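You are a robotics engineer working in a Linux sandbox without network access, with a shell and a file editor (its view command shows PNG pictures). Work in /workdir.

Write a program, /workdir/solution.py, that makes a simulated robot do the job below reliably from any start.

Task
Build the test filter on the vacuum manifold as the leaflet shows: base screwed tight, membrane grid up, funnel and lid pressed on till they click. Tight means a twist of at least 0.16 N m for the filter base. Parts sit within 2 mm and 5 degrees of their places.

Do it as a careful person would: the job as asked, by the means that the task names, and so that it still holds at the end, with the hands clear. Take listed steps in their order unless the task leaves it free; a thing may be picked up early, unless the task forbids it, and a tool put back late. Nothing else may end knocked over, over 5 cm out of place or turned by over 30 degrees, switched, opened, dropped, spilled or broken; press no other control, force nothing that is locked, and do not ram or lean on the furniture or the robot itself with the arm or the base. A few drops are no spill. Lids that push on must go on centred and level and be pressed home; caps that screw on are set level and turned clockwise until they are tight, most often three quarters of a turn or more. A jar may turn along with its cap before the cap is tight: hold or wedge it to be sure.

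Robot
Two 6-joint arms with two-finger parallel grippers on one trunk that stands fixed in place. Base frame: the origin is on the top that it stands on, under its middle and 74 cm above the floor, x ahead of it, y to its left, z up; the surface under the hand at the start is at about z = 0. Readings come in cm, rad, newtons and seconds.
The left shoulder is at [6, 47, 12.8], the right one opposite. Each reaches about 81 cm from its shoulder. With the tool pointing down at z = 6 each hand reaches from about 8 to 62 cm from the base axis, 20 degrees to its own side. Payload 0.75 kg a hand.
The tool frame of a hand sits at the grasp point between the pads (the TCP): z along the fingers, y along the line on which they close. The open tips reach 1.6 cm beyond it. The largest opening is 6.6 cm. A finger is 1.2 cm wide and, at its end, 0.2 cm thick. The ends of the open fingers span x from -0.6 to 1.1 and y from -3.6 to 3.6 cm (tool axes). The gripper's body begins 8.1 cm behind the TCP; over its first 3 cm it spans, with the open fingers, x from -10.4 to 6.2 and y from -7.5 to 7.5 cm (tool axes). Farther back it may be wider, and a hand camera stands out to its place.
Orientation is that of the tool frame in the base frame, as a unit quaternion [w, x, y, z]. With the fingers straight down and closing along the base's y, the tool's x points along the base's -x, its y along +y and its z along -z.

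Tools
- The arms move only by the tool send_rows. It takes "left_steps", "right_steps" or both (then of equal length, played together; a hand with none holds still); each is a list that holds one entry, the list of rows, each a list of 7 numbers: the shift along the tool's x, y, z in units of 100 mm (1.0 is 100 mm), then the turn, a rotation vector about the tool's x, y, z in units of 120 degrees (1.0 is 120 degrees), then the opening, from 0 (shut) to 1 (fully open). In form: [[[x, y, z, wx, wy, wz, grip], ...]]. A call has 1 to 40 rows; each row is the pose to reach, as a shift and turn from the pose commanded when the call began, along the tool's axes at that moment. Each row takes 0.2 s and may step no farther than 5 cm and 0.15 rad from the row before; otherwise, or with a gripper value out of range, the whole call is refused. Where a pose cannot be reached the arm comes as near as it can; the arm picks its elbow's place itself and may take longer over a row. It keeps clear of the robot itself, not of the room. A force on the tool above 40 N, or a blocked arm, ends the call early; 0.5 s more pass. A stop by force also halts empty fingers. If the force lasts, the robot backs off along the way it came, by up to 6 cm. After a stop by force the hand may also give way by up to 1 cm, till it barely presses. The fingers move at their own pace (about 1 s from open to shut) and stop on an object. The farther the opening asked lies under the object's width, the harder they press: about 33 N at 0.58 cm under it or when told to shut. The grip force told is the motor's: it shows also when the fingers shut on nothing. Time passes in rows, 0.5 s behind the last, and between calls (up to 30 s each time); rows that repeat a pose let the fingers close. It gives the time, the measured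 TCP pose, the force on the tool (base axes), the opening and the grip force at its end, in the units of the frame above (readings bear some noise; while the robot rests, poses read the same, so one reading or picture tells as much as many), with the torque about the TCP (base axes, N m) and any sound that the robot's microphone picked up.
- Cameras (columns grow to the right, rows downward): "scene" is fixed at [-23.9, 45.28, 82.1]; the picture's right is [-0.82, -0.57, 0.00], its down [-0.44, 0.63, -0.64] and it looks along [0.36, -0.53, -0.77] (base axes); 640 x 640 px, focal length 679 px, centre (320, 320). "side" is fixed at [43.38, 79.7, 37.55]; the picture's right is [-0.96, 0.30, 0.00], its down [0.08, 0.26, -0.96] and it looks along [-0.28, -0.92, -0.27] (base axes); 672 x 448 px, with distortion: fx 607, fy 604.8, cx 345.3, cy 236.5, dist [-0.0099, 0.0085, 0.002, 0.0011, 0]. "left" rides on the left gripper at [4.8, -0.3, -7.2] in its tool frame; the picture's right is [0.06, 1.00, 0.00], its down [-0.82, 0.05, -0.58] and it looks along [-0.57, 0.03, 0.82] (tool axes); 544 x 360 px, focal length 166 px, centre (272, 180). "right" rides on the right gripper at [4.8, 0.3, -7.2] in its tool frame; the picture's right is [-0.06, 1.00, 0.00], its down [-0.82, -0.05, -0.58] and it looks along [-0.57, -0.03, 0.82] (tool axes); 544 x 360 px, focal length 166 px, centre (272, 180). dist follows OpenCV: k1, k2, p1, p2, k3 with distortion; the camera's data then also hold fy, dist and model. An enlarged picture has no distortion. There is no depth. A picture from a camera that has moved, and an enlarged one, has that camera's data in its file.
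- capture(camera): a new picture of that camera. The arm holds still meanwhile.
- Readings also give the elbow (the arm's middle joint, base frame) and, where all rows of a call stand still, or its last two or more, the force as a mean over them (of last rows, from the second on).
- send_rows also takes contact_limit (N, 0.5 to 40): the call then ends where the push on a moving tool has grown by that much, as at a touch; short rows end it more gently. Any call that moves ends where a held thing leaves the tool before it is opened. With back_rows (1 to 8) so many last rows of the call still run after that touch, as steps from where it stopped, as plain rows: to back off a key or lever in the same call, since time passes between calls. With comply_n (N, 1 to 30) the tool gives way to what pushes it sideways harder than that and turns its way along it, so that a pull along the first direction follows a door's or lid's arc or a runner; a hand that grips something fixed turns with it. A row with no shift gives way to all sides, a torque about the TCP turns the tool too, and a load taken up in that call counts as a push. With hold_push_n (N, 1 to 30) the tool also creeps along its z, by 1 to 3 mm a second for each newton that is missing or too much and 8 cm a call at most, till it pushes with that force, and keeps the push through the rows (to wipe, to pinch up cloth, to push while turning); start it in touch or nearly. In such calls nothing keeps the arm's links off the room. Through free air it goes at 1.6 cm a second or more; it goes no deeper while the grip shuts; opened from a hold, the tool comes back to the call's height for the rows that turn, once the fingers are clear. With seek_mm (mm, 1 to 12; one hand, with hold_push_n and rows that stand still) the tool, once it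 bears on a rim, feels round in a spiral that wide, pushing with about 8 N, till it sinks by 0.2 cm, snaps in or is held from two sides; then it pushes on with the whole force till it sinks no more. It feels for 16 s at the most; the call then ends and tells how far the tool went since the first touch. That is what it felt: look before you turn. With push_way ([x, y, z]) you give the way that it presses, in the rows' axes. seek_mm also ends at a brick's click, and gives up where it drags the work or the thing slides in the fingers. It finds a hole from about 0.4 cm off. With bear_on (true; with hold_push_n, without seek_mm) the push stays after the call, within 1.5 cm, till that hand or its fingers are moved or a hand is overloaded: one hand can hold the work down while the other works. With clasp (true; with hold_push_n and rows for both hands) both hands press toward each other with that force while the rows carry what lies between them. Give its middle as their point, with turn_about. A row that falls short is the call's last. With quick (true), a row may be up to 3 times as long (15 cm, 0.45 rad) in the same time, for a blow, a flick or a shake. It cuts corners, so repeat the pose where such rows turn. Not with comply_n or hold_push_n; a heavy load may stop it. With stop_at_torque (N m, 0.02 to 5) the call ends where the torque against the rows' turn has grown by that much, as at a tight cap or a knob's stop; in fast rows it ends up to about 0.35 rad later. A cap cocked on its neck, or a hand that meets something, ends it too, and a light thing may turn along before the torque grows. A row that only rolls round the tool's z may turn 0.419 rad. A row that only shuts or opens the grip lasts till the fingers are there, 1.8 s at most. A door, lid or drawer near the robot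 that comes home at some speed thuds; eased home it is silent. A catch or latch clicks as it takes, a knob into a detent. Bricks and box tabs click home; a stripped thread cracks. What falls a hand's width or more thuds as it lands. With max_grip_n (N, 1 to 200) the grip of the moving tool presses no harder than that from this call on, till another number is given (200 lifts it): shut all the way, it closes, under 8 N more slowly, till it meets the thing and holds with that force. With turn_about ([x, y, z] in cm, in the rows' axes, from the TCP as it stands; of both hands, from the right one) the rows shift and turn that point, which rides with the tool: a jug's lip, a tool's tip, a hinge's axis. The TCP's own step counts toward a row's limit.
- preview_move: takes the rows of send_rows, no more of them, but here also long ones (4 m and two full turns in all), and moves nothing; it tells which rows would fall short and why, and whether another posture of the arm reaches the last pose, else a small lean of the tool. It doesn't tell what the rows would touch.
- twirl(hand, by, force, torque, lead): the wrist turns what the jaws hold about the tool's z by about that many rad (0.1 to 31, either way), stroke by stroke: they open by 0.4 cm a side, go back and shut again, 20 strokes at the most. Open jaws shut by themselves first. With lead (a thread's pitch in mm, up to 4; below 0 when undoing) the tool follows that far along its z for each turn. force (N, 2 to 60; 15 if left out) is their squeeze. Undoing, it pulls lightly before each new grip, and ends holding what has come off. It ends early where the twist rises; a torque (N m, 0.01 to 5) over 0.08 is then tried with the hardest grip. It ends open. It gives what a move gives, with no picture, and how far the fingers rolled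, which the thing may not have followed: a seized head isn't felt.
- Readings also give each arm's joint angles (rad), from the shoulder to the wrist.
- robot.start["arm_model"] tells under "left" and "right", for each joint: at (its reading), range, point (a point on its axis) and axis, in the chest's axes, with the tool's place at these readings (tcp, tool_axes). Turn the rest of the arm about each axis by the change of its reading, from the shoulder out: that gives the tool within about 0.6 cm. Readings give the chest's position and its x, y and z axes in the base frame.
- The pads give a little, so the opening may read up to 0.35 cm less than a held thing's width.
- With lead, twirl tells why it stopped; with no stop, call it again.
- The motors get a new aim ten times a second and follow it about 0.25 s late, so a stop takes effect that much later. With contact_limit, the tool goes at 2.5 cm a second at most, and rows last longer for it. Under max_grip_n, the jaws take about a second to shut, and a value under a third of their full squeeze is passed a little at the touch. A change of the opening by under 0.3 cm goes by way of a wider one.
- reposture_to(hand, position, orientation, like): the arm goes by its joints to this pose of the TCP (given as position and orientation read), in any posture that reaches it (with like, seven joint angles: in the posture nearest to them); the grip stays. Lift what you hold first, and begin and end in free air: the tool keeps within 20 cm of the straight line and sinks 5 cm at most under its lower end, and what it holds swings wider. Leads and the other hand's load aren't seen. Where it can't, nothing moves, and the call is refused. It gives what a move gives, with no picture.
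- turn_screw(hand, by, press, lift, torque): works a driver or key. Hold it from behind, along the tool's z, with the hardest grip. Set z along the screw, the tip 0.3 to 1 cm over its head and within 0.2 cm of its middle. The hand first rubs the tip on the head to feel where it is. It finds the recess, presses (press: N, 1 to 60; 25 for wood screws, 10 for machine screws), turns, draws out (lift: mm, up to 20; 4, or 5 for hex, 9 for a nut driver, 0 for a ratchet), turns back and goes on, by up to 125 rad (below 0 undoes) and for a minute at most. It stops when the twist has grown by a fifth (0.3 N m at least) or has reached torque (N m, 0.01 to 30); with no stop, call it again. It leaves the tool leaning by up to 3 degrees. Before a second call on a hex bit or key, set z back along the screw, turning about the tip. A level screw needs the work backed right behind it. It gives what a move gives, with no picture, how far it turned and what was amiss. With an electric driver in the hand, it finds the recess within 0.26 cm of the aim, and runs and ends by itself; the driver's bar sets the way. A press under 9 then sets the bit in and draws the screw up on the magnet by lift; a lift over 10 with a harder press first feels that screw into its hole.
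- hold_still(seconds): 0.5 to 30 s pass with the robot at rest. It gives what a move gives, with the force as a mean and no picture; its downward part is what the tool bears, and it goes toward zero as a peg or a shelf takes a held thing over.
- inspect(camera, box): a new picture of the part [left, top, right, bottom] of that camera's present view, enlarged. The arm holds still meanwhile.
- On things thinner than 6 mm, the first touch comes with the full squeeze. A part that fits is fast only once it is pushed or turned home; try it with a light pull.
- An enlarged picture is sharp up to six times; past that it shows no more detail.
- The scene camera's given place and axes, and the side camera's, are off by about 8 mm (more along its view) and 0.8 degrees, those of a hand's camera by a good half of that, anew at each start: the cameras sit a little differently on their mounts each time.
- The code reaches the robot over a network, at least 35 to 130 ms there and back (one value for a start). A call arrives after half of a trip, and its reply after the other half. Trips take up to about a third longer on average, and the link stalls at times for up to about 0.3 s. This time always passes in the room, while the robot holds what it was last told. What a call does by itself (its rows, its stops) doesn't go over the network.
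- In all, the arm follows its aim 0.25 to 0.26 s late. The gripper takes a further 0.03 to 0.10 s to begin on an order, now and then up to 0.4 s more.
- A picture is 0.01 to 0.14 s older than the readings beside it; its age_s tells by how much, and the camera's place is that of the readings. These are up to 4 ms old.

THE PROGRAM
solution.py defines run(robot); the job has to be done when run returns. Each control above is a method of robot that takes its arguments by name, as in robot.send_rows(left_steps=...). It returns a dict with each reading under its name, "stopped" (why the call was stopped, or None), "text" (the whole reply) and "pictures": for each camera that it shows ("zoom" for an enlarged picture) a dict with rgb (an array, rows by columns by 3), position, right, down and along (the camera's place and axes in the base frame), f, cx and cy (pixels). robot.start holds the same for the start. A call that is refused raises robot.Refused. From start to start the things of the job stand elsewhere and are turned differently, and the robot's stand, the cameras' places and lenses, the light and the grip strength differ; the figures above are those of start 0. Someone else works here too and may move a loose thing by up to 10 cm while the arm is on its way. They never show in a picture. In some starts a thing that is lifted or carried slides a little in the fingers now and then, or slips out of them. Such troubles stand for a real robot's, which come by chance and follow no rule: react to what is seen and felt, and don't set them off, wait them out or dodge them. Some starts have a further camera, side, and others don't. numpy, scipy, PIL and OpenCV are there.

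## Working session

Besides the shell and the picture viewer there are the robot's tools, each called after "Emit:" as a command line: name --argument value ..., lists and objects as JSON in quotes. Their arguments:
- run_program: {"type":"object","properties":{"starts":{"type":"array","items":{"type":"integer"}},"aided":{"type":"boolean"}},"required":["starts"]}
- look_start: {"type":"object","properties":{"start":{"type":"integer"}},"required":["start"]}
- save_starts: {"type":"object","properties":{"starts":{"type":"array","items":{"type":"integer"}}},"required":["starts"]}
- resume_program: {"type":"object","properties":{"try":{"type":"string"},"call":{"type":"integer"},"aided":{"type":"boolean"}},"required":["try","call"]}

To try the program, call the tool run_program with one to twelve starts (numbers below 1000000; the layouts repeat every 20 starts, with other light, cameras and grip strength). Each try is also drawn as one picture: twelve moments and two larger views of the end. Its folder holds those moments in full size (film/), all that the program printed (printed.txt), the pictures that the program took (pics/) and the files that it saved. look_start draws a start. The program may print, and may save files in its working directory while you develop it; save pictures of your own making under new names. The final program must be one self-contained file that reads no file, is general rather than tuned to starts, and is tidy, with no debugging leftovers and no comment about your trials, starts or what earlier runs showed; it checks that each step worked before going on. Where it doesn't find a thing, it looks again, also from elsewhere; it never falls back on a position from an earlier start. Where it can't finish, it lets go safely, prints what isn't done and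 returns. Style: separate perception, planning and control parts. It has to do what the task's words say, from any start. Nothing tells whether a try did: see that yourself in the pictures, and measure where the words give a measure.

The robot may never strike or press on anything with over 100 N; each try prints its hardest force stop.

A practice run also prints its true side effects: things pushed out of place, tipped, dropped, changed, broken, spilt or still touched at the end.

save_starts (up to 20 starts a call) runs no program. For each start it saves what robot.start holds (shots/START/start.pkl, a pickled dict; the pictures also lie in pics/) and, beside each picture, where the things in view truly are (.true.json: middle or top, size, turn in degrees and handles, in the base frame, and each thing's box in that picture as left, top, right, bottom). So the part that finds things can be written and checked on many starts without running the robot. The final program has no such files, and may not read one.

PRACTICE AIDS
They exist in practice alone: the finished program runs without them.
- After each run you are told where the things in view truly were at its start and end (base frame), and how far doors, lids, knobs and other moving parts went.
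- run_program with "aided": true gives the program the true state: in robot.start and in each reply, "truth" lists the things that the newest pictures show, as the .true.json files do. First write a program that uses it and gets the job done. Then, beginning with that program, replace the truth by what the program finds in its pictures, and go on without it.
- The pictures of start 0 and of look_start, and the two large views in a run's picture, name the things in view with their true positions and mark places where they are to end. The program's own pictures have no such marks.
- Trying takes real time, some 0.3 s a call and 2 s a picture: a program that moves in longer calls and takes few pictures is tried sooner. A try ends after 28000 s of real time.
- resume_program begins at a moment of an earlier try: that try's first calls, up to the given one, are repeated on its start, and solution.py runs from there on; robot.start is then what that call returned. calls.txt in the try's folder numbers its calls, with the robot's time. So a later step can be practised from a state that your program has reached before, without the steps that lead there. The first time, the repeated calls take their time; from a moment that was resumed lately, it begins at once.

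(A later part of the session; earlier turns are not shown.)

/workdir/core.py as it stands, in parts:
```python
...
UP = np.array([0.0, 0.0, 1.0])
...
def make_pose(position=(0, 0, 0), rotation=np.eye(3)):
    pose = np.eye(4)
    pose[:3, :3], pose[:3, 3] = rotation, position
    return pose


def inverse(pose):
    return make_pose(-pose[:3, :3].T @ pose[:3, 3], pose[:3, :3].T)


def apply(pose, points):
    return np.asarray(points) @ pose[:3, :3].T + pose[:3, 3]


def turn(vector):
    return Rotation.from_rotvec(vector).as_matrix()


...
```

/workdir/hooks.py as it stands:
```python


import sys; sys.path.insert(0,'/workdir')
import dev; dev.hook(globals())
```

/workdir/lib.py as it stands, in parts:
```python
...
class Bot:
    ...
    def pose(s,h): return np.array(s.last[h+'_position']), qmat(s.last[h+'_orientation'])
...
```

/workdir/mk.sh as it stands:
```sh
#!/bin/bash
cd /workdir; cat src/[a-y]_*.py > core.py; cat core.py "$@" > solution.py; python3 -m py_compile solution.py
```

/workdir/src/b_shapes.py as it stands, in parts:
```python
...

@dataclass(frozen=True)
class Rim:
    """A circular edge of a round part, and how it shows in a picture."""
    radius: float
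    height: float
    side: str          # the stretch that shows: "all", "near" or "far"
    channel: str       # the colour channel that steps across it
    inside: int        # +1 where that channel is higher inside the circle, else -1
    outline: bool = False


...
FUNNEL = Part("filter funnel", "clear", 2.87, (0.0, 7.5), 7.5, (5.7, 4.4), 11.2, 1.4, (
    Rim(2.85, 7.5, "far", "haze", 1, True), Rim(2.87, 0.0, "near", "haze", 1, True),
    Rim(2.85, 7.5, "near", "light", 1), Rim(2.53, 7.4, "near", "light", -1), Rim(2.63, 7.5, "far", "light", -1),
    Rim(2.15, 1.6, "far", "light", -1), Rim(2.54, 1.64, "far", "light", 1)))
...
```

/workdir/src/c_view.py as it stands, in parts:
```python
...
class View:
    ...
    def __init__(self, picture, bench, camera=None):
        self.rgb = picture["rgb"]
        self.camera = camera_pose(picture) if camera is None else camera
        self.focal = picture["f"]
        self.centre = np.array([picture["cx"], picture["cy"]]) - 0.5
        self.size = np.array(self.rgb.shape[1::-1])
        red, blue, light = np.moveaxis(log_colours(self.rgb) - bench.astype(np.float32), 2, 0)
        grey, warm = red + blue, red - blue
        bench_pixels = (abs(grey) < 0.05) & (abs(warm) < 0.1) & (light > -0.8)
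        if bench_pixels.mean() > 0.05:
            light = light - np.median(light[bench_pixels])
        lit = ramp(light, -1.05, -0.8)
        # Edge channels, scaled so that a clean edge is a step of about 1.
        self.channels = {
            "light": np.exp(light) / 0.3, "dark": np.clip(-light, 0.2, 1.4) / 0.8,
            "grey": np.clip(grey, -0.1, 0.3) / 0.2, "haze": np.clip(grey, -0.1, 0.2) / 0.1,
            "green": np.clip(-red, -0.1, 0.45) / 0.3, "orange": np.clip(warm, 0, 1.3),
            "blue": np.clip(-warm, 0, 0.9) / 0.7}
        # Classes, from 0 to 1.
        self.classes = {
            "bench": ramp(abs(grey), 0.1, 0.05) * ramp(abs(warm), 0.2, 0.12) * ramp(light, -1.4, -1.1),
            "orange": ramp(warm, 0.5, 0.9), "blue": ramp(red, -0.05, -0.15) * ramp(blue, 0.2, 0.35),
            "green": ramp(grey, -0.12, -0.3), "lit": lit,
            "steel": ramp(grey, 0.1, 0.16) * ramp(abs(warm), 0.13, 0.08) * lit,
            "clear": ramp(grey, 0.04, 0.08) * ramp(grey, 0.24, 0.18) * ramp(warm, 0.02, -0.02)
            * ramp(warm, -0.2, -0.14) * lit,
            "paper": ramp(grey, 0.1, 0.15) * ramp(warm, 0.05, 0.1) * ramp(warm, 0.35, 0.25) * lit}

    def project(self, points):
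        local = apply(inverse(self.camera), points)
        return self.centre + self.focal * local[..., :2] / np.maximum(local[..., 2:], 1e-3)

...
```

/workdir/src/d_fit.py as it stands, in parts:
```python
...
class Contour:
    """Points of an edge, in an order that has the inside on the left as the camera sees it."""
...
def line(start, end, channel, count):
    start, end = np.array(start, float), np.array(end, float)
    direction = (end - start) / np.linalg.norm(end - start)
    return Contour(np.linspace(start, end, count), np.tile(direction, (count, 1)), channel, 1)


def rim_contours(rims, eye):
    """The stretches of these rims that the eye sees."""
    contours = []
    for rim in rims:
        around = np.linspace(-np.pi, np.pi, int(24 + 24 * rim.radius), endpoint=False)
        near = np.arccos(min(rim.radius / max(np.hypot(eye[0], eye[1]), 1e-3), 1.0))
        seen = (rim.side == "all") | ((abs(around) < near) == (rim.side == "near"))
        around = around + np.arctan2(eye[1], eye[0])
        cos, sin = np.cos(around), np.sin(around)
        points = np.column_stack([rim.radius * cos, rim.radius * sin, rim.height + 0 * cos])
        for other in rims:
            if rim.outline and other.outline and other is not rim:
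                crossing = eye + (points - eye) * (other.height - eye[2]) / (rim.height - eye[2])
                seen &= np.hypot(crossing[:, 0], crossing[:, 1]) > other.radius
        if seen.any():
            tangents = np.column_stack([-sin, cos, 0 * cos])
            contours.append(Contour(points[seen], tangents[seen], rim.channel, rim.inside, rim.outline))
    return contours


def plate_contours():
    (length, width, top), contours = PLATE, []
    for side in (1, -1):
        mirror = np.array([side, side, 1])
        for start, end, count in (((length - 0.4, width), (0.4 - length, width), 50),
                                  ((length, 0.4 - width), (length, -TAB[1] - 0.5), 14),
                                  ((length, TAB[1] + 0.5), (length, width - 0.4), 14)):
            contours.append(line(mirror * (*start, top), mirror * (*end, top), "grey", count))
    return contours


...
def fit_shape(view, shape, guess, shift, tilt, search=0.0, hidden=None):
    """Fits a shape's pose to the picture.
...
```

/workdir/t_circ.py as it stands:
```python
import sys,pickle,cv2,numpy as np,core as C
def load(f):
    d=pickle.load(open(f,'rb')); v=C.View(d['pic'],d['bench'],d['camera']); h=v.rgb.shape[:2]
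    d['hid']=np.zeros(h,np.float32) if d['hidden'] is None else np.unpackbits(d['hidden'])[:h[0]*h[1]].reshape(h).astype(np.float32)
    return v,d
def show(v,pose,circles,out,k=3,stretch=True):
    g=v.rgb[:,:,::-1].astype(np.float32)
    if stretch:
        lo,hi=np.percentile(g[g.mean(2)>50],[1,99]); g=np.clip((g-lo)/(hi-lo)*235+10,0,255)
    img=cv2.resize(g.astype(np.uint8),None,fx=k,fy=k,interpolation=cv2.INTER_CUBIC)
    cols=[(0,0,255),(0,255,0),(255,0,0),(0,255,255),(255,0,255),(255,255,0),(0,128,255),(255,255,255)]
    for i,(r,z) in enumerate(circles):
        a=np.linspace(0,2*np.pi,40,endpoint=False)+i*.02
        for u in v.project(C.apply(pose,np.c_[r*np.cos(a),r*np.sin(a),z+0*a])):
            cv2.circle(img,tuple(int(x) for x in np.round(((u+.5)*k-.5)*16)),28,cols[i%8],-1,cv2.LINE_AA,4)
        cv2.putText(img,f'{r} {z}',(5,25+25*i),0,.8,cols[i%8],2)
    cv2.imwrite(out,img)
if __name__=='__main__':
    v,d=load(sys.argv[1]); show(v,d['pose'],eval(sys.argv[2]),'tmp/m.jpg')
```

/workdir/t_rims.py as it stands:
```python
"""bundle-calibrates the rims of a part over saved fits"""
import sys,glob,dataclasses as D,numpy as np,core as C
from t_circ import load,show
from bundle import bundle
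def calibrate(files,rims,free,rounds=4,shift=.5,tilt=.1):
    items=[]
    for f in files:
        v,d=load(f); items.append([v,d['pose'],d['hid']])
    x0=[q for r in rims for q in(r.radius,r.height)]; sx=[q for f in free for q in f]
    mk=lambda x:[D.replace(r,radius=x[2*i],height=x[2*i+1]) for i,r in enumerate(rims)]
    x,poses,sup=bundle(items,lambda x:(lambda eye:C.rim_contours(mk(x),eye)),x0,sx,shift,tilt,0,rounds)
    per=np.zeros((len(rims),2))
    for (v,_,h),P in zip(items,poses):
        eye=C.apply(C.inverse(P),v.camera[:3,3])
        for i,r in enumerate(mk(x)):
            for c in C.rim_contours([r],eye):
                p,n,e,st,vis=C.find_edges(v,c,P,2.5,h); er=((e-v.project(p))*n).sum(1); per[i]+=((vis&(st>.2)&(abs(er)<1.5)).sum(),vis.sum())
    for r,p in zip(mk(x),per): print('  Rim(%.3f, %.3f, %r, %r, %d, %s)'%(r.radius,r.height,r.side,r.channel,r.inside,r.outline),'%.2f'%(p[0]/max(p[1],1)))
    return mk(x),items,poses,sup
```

View /workdir/tmp/m.jpg

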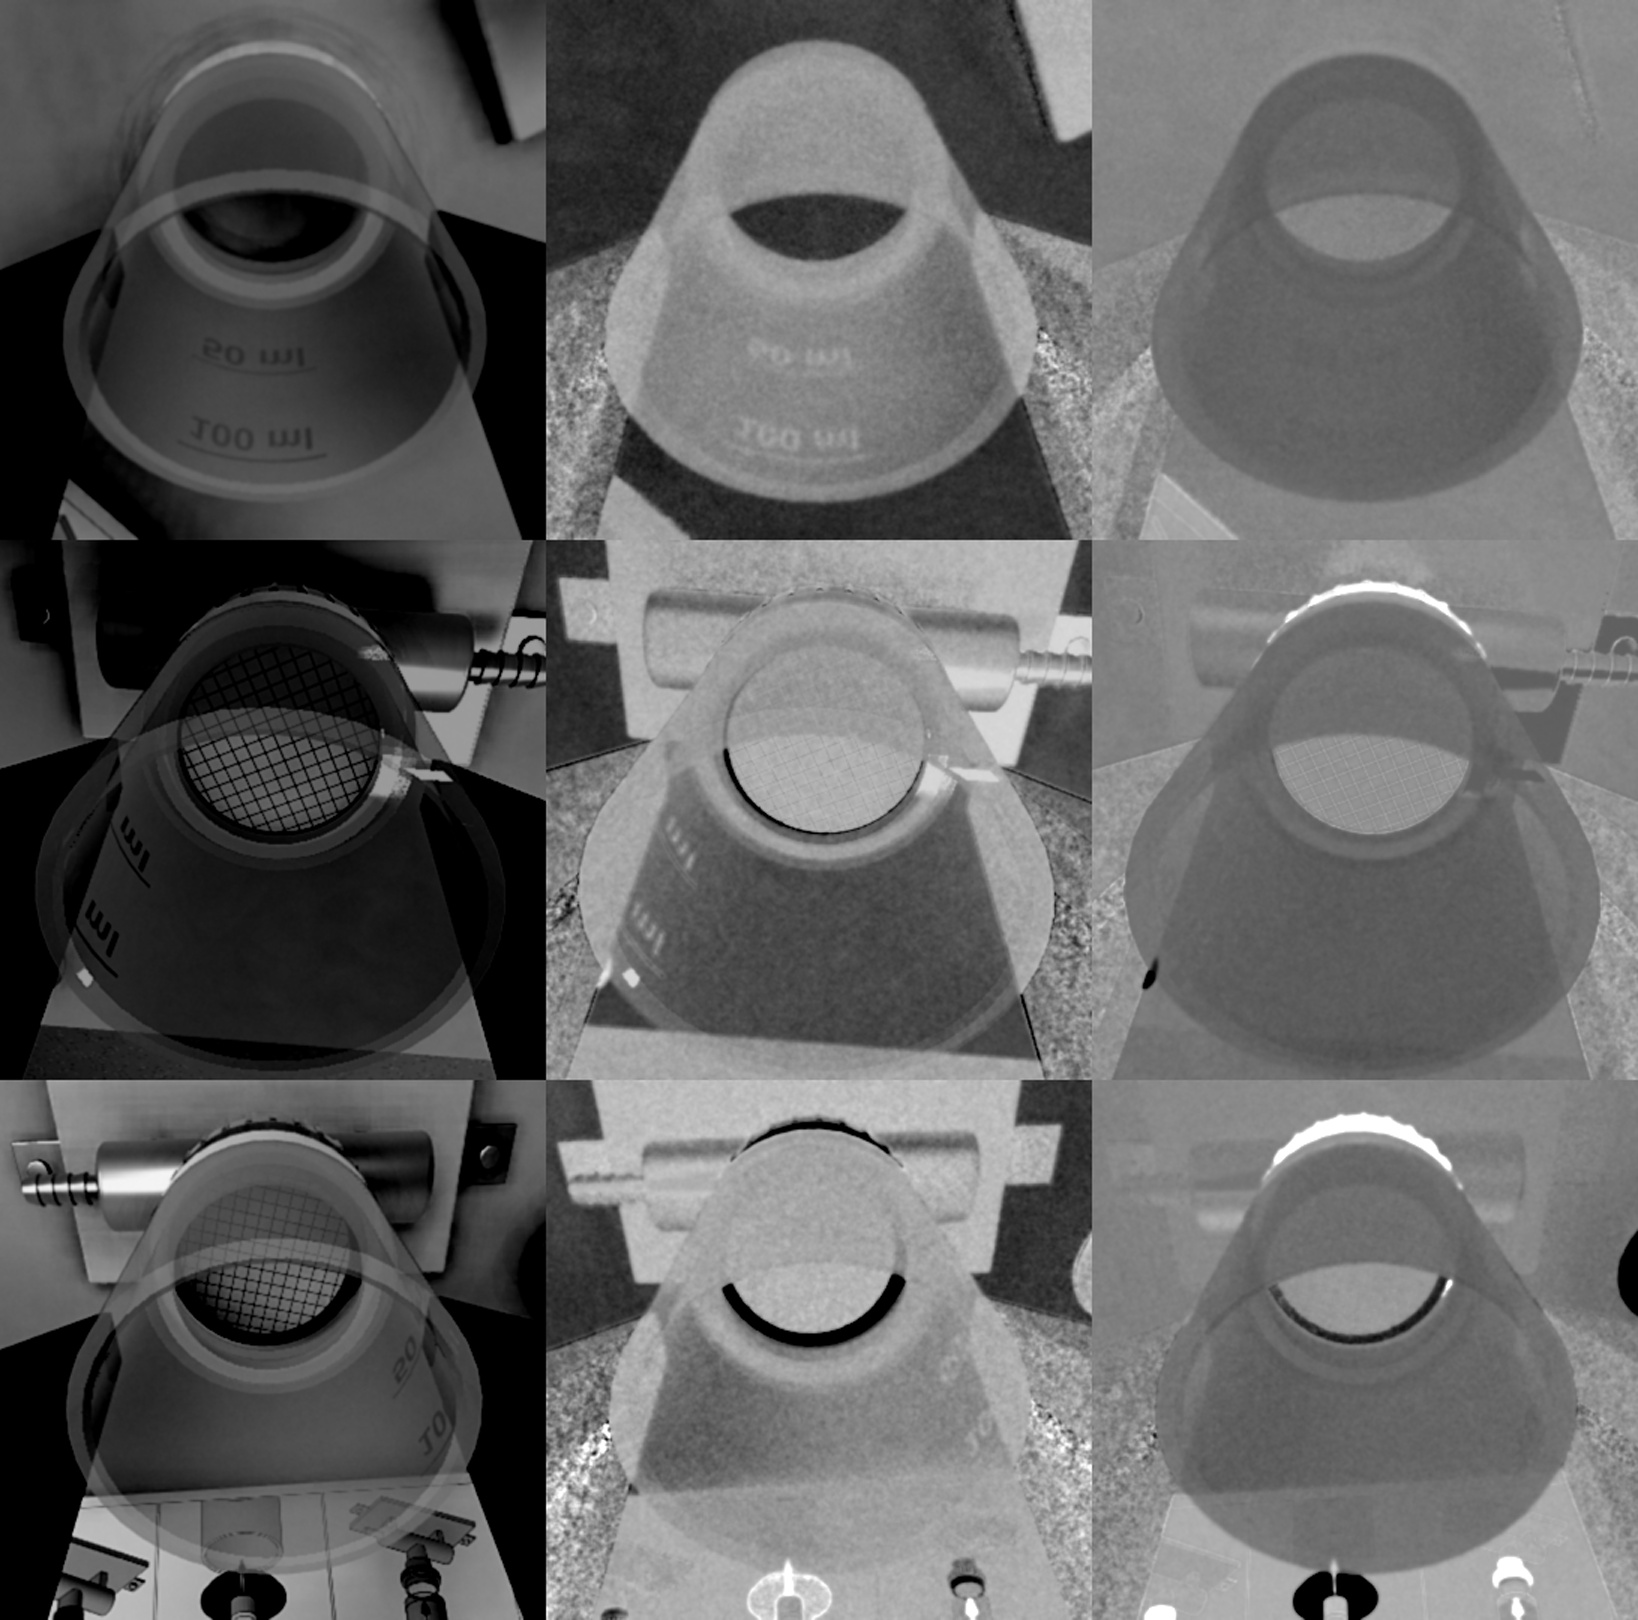

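```bash
cd /workdir; python3 - <<'E'
p='src/b_shapes.py'; s=open(p).read()
s=s.replace('''    outline: bool = False
''','''    bounds: int = 0    # OUTLINE or BORE, where it bounds one of these together with the other such rims
''').replace('''@dataclass(frozen=True)
class Rim:''','''OUTLINE, BORE = 1, -1


@dataclass(frozen=True)
class Rim:''')
a=s.index('    Rim(2.85, 7.5, "far", "haze"'); b=s.index('LID = ')
s=s[:a]+'''    Rim(2.85, 7.5, "far", "cool", 1, OUTLINE), Rim(2.85, 0.8, "near", "cool", 1, OUTLINE),
    Rim(2.53, 7.4, "near", "cool", -1, BORE), Rim(2.15, 1.4, "far", "cool", -1, BORE),
    Rim(2.47, 0.0, "far", "cool", -1, BORE)))
'''+s[b:]
s=s.replace(', True)',', OUTLINE)')
open(p,'w').write(s)
p='src/c_view.py'; s=open(p).read()
s=s.replace('"haze": np.clip(grey, -0.1, 0.2) / 0.1','"cool": np.clip(-warm, -0.08, 0.2) / 0.07')
open(p,'w').write(s)
p='src/d_fit.py'; s=open(p).read()
a=s.index('def rim_contours'); b=s.index('def plate_contours')
s=s[:a]+'''def rim_contours(rims, eye):
    """The stretches of these rims that the eye sees, and the flanks of a tall part."""
    heading, contours = np.arctan2(eye[1], eye[0]), []

    def grazing(rim):
        return np.arccos(min(rim.radius / max(np.hypot(eye[0], eye[1]), 1e-3), 1.0))

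    def points_of(rim, angles):
        return np.column_stack([rim.radius * np.cos(heading + angles), rim.radius * np.sin(heading + angles),
                                np.full(len(angles), rim.height)])

    for rim in rims:
        around = np.linspace(-np.pi, np.pi, int(24 + 24 * rim.radius), endpoint=False)
        seen = (rim.side == "all") | ((abs(around) < grazing(rim)) == (rim.side == "near"))
        points = points_of(rim, around)
        for other in rims:
            if rim.bounds and other.bounds == rim.bounds and other is not rim:
                crossing = eye + (points - eye) * (other.height - eye[2]) / (rim.height - eye[2])
                seen &= rim.bounds * (np.hypot(crossing[:, 0], crossing[:, 1]) - other.radius) > 0
        if seen.any():
            tangents = np.cross(UP, points) / rim.radius
            contours.append(Contour(points[seen], tangents[seen], rim.channel, rim.inside, rim.bounds != 0))
    if rims[0].height - rims[-1].height > 3 and grazing(rims[0]) > 0.3:
        for side in (1, -1):
            ends = [points_of(rim, np.array([side * grazing(rim)]))[0] for rim in rims[1::-1]]
            contours.append(line(*ends[::side], rims[0].channel, 20))
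    return contours


'''+s[b:]
open(p,'w').write(s)
p='t_rims.py'; s=open(p).read()
s=s.replace("r.outline","r.bounds").replace("items.append([v,d['pose'],d['hid']])","items.append([v,d['pose'],d['hid']*mask])").replace("tilt=.1):","tilt=.1,mask=1):")
s=s.replace("""        for i,r in enumerate(mk(x)):
            for c in C.rim_contours([r],eye):
""","""        for c in C.rim_contours(mk(x),eye):
            for i in [i for i,r in enumerate(mk(x)) if abs(np.hypot(*c.points[0,:2])-r.radius)<1e-6 and np.all(abs(c.points[:,2]-r.height)<1e-6) and c.channel==r.channel][:1]:
""")
open(p,'w').write(s)
E
./mk.sh hooks.py; cat > tmp/a.py <<'E'
import sys; sys.path.insert(0,'/workdir')
from t_rims import *
e=1e-4
fs=sorted(glob.glob('runs/013_start*/f*_funnel*.pk')); print(len(fs))
rims,items,poses,sup=calibrate(fs,C.FUNNEL.rims,[(e,e),(.03,.3),(.1,.1),(.1,.3),(.1,.05)],mask=0,rounds=4)
for i in np.argsort(sup)[:6]: print(fs[i],'%.2f'%sup[i])
import cv2
def ov(v,P,rims,f):
    img=cv2.resize(v.rgb[:,:,::-1],None,fx=2,fy=2,interpolation=cv2.INTER_CUBIC)
    for c in C.rim_contours(rims,C.apply(C.inverse(P),v.camera[:3,3])):
        for u in v.project(C.apply(P,c.points)): cv2.circle(img,tuple(int(x) for x in np.round(((u+.5)*2-.5)*16)),24,(0,0,255),-1,cv2.LINE_AA,4)
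    cv2.imwrite(f,img[:,150:-150])
for k,i in enumerate(list(np.argsort(sup)[:3])+[fs.index(f) for f in('runs/013_start0/f076_funnel_check_hold.pk','runs/013_start7/f109_funnel_check_hold.pk','runs/013_start14/f089_funnel_check_hold.pk')]): ov(items[i][0],poses[i],rims,f'tmp/o{k}.jpg')
E
python3 tmp/a.py; python3 mont.py tmp/m.jpg 3 620 tmp/o[0-5].jpg
```

```text
81
x [2.85, 7.5, 2.836, 1.355, 2.543, 7.483, 2.119, 1.493, 2.51, 0.1] sd [0.0, 0.0, 0.006, 0.032, 0.011, 0.036, 0.013, 0.081, 0.015, 0.037]
support [0.64 0.75 0.88 0.99]
  Rim(2.850, 7.500, 'far', 'cool', 1, 1) 0.88
  Rim(2.836, 1.355, 'near', 'cool', 1, 1) 0.90
  Rim(2.543, 7.483, 'near', 'cool', -1, -1) 0.90
  Rim(2.119, 1.493, 'far', 'cool', -1, -1) 0.89
  Rim(2.510, 0.100, 'far', 'cool', -1, -1) 0.74
runs/013_start0/f086_funnel_check_hold.pk 0.64
runs/013_start14/f087_funnel_check_hold.pk 0.67
runs/013_start14/f103_funnel_check_hold.pk 0.69
runs/013_start14/f101_funnel_check_hold.pk 0.70
runs/013_start7/f109_funnel_check_hold.pk 0.72
runs/013_start0/f088_funnel_check_hold.pk 0.74
```

View /workdir/tmp/m.jpg

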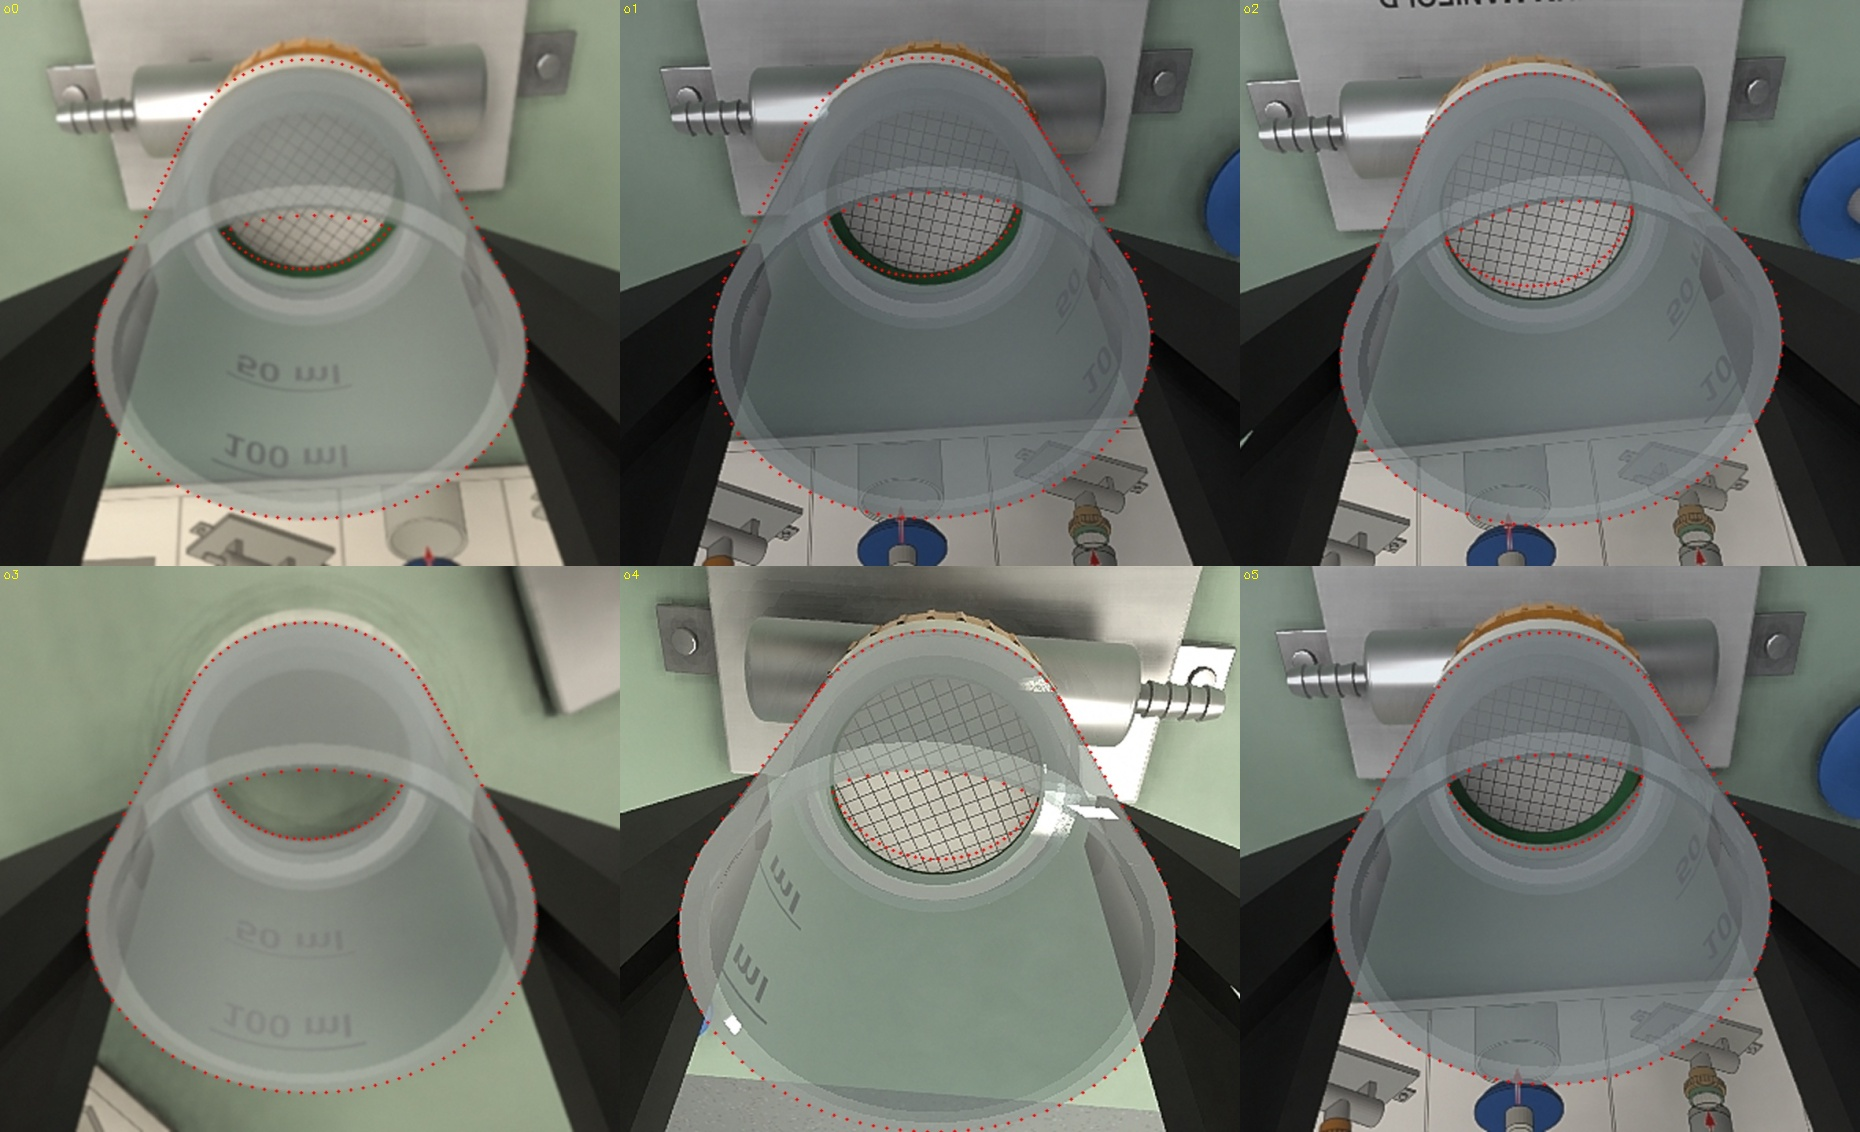

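```bash
cd /workdir; python3 - <<'E'
p='src/b_shapes.py'; s=open(p).read()
s=s.replace('''    bounds: int = 0    # OUTLINE or BORE, where it bounds one of these together with the other such rims
''','''    outline: bool = False
''').replace('''OUTLINE, BORE = 1, -1


''','')
a=s.index('    Rim(2.85, 7.5, "far", "cool"'); b=s.index('LID = ')
s=s[:a]+'''    Rim(2.85, 7.5, "far", "cool", 1, True), Rim(2.84, 1.38, "near", "cool", 1, True),
    Rim(2.15, 1.6, "far", "light", -1), Rim(2.54, 1.64, "far", "light", 1)))
'''+s[b:]
s=s.replace(', OUTLINE)',', True)')
open(p,'w').write(s)
p='src/c_view.py'; s=open(p).read()
s=s.replace('np.clip(-warm, -0.08, 0.2) / 0.07','np.clip(-warm, -0.025, 0.14) / 0.07')
open(p,'w').write(s)
p='src/d_fit.py'; s=open(p).read()
s=s.replace("if rim.bounds and other.bounds == rim.bounds and other is not rim:","if rim.outline and other.outline and other is not rim:").replace("seen &= rim.bounds * (np.hypot(crossing[:, 0], crossing[:, 1]) - other.radius) > 0","seen &= np.hypot(crossing[:, 0], crossing[:, 1]) > other.radius").replace("rim.bounds != 0","rim.outline").replace("rims[0].height - rims[-1].height > 3","rims[0].height - rims[-1].height > 4")
open(p,'w').write(s)
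p='t_rims.py'; s=open(p).read(); s=s.replace("r.bounds","r.outline"); open(p,'w').write(s)
E
./mk.sh hooks.py; cat >> t_circ.py <<'E'
def ov(v,P,rims,f,crop=150):
    img=cv2.resize(v.rgb[:,:,::-1],None,fx=2,fy=2,interpolation=cv2.INTER_CUBIC)
    for c in C.rim_contours(rims,C.apply(C.inverse(P),v.camera[:3,3])):
        for u in v.project(C.apply(P,c.points)): cv2.circle(img,tuple(int(x) for x in np.round(((u+.5)*2-.5)*16)),24,(0,0,255),-1,cv2.LINE_AA,4)
    cv2.imwrite(f,img[:,crop:-crop])
E
cat > tmp/a.py <<'E'
import sys; sys.path.insert(0,'/workdir')
from t_rims import *
e=1e-4
fs=sorted(glob.glob('runs/013_start*/f*_funnel*.pk')+glob.glob('runs/012_start7/f04[3-7]_funnel*.pk')); print(len(fs))
rims,items,poses,sup=calibrate(fs,C.FUNNEL.rims,[(e,e),(.02,.1),(.1,.3),(.1,.3)],mask=0,rounds=4)
for i in np.argsort(sup)[:4]: print(fs[i],'%.2f'%sup[i])
rng=np.random.default_rng(0); bad=0; E=[]
for (v,_,h),P,f in zip(items,poses,fs):
    print(f[5:22],end=' ') if 0 else 0
    for k in range(2):
        G=C.make_pose(P[:3,3]+rng.normal(0,.25,3),C.turn(rng.normal(0,.02,3))@P[:3,:3])
        F=C.fit_shape(v,lambda eye:C.rim_contours(rims,eye),G,.5,.05,.6,h); E.append([*abs(F.pose[:3,3]-P[:3,3]),F.support])
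print(np.percentile(E,[5,50,90,97,100],axis=0).round(2))
for r in ('013_start0','013_start14','013_start3','013_start7'):
    print(r,[ (C.inverse(load(f)[1]['tool'])@P)[:3,3].round(2).tolist() for f,P in zip(fs,poses) if r in f and 'hold' in f][-8:-3])
E
python3 tmp/a.py
```

```text
86
x [2.85, 7.5, 2.825, 1.469, 2.125, 1.648, 2.516, 1.971] sd [0.0, 0.0, 0.005, 0.029, 0.006, 0.028, 0.009, 0.028]
support [0.62 0.7  0.77 0.86]
  Rim(2.850, 7.500, 'far', 'cool', 1, True) 0.90
  Rim(2.825, 1.469, 'near', 'cool', 1, True) 0.96
  Rim(2.125, 1.648, 'far', 'light', -1, False) 0.58
  Rim(2.516, 1.971, 'far', 'light', 1, False) 0.68
runs/013_start14/f099_funnel_check_hold.pk 0.62
runs/013_start14/f081_funnel_check_hold.pk 0.62
runs/013_start3/f088_funnel_check_hold.pk 0.67
runs/013_start14/f070_funnel_check_hold.pk 0.67
[[0.   0.   0.   0.67]
 [0.   0.   0.   0.8 ]
 [0.01 0.01 0.01 0.87]
 [0.02 0.01 0.01 0.9 ]
 [0.03 0.02 0.02 0.93]]
013_start0 [[0.14, 0.01, 5.98], [0.15, 0.01, 5.98], [0.17, 0.01, 5.98], [0.19, -0.01, 5.96], [0.19, -0.11, 5.9]]
013_start14 [[0.16, -0.01, 6.08], [0.19, -0.02, 6.08], [0.2, -0.01, 6.07], [0.25, -0.05, 6.05], [0.31, -0.11, 6.01]]
013_start3 []
013_start7 [[0.21, -0.03, 6.03], [0.21, -0.03, 6.03], [0.21, -0.03, 6.03], [-0.01, 0.06, 5.98], [-0.02, 0.06, 5.98]]
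```

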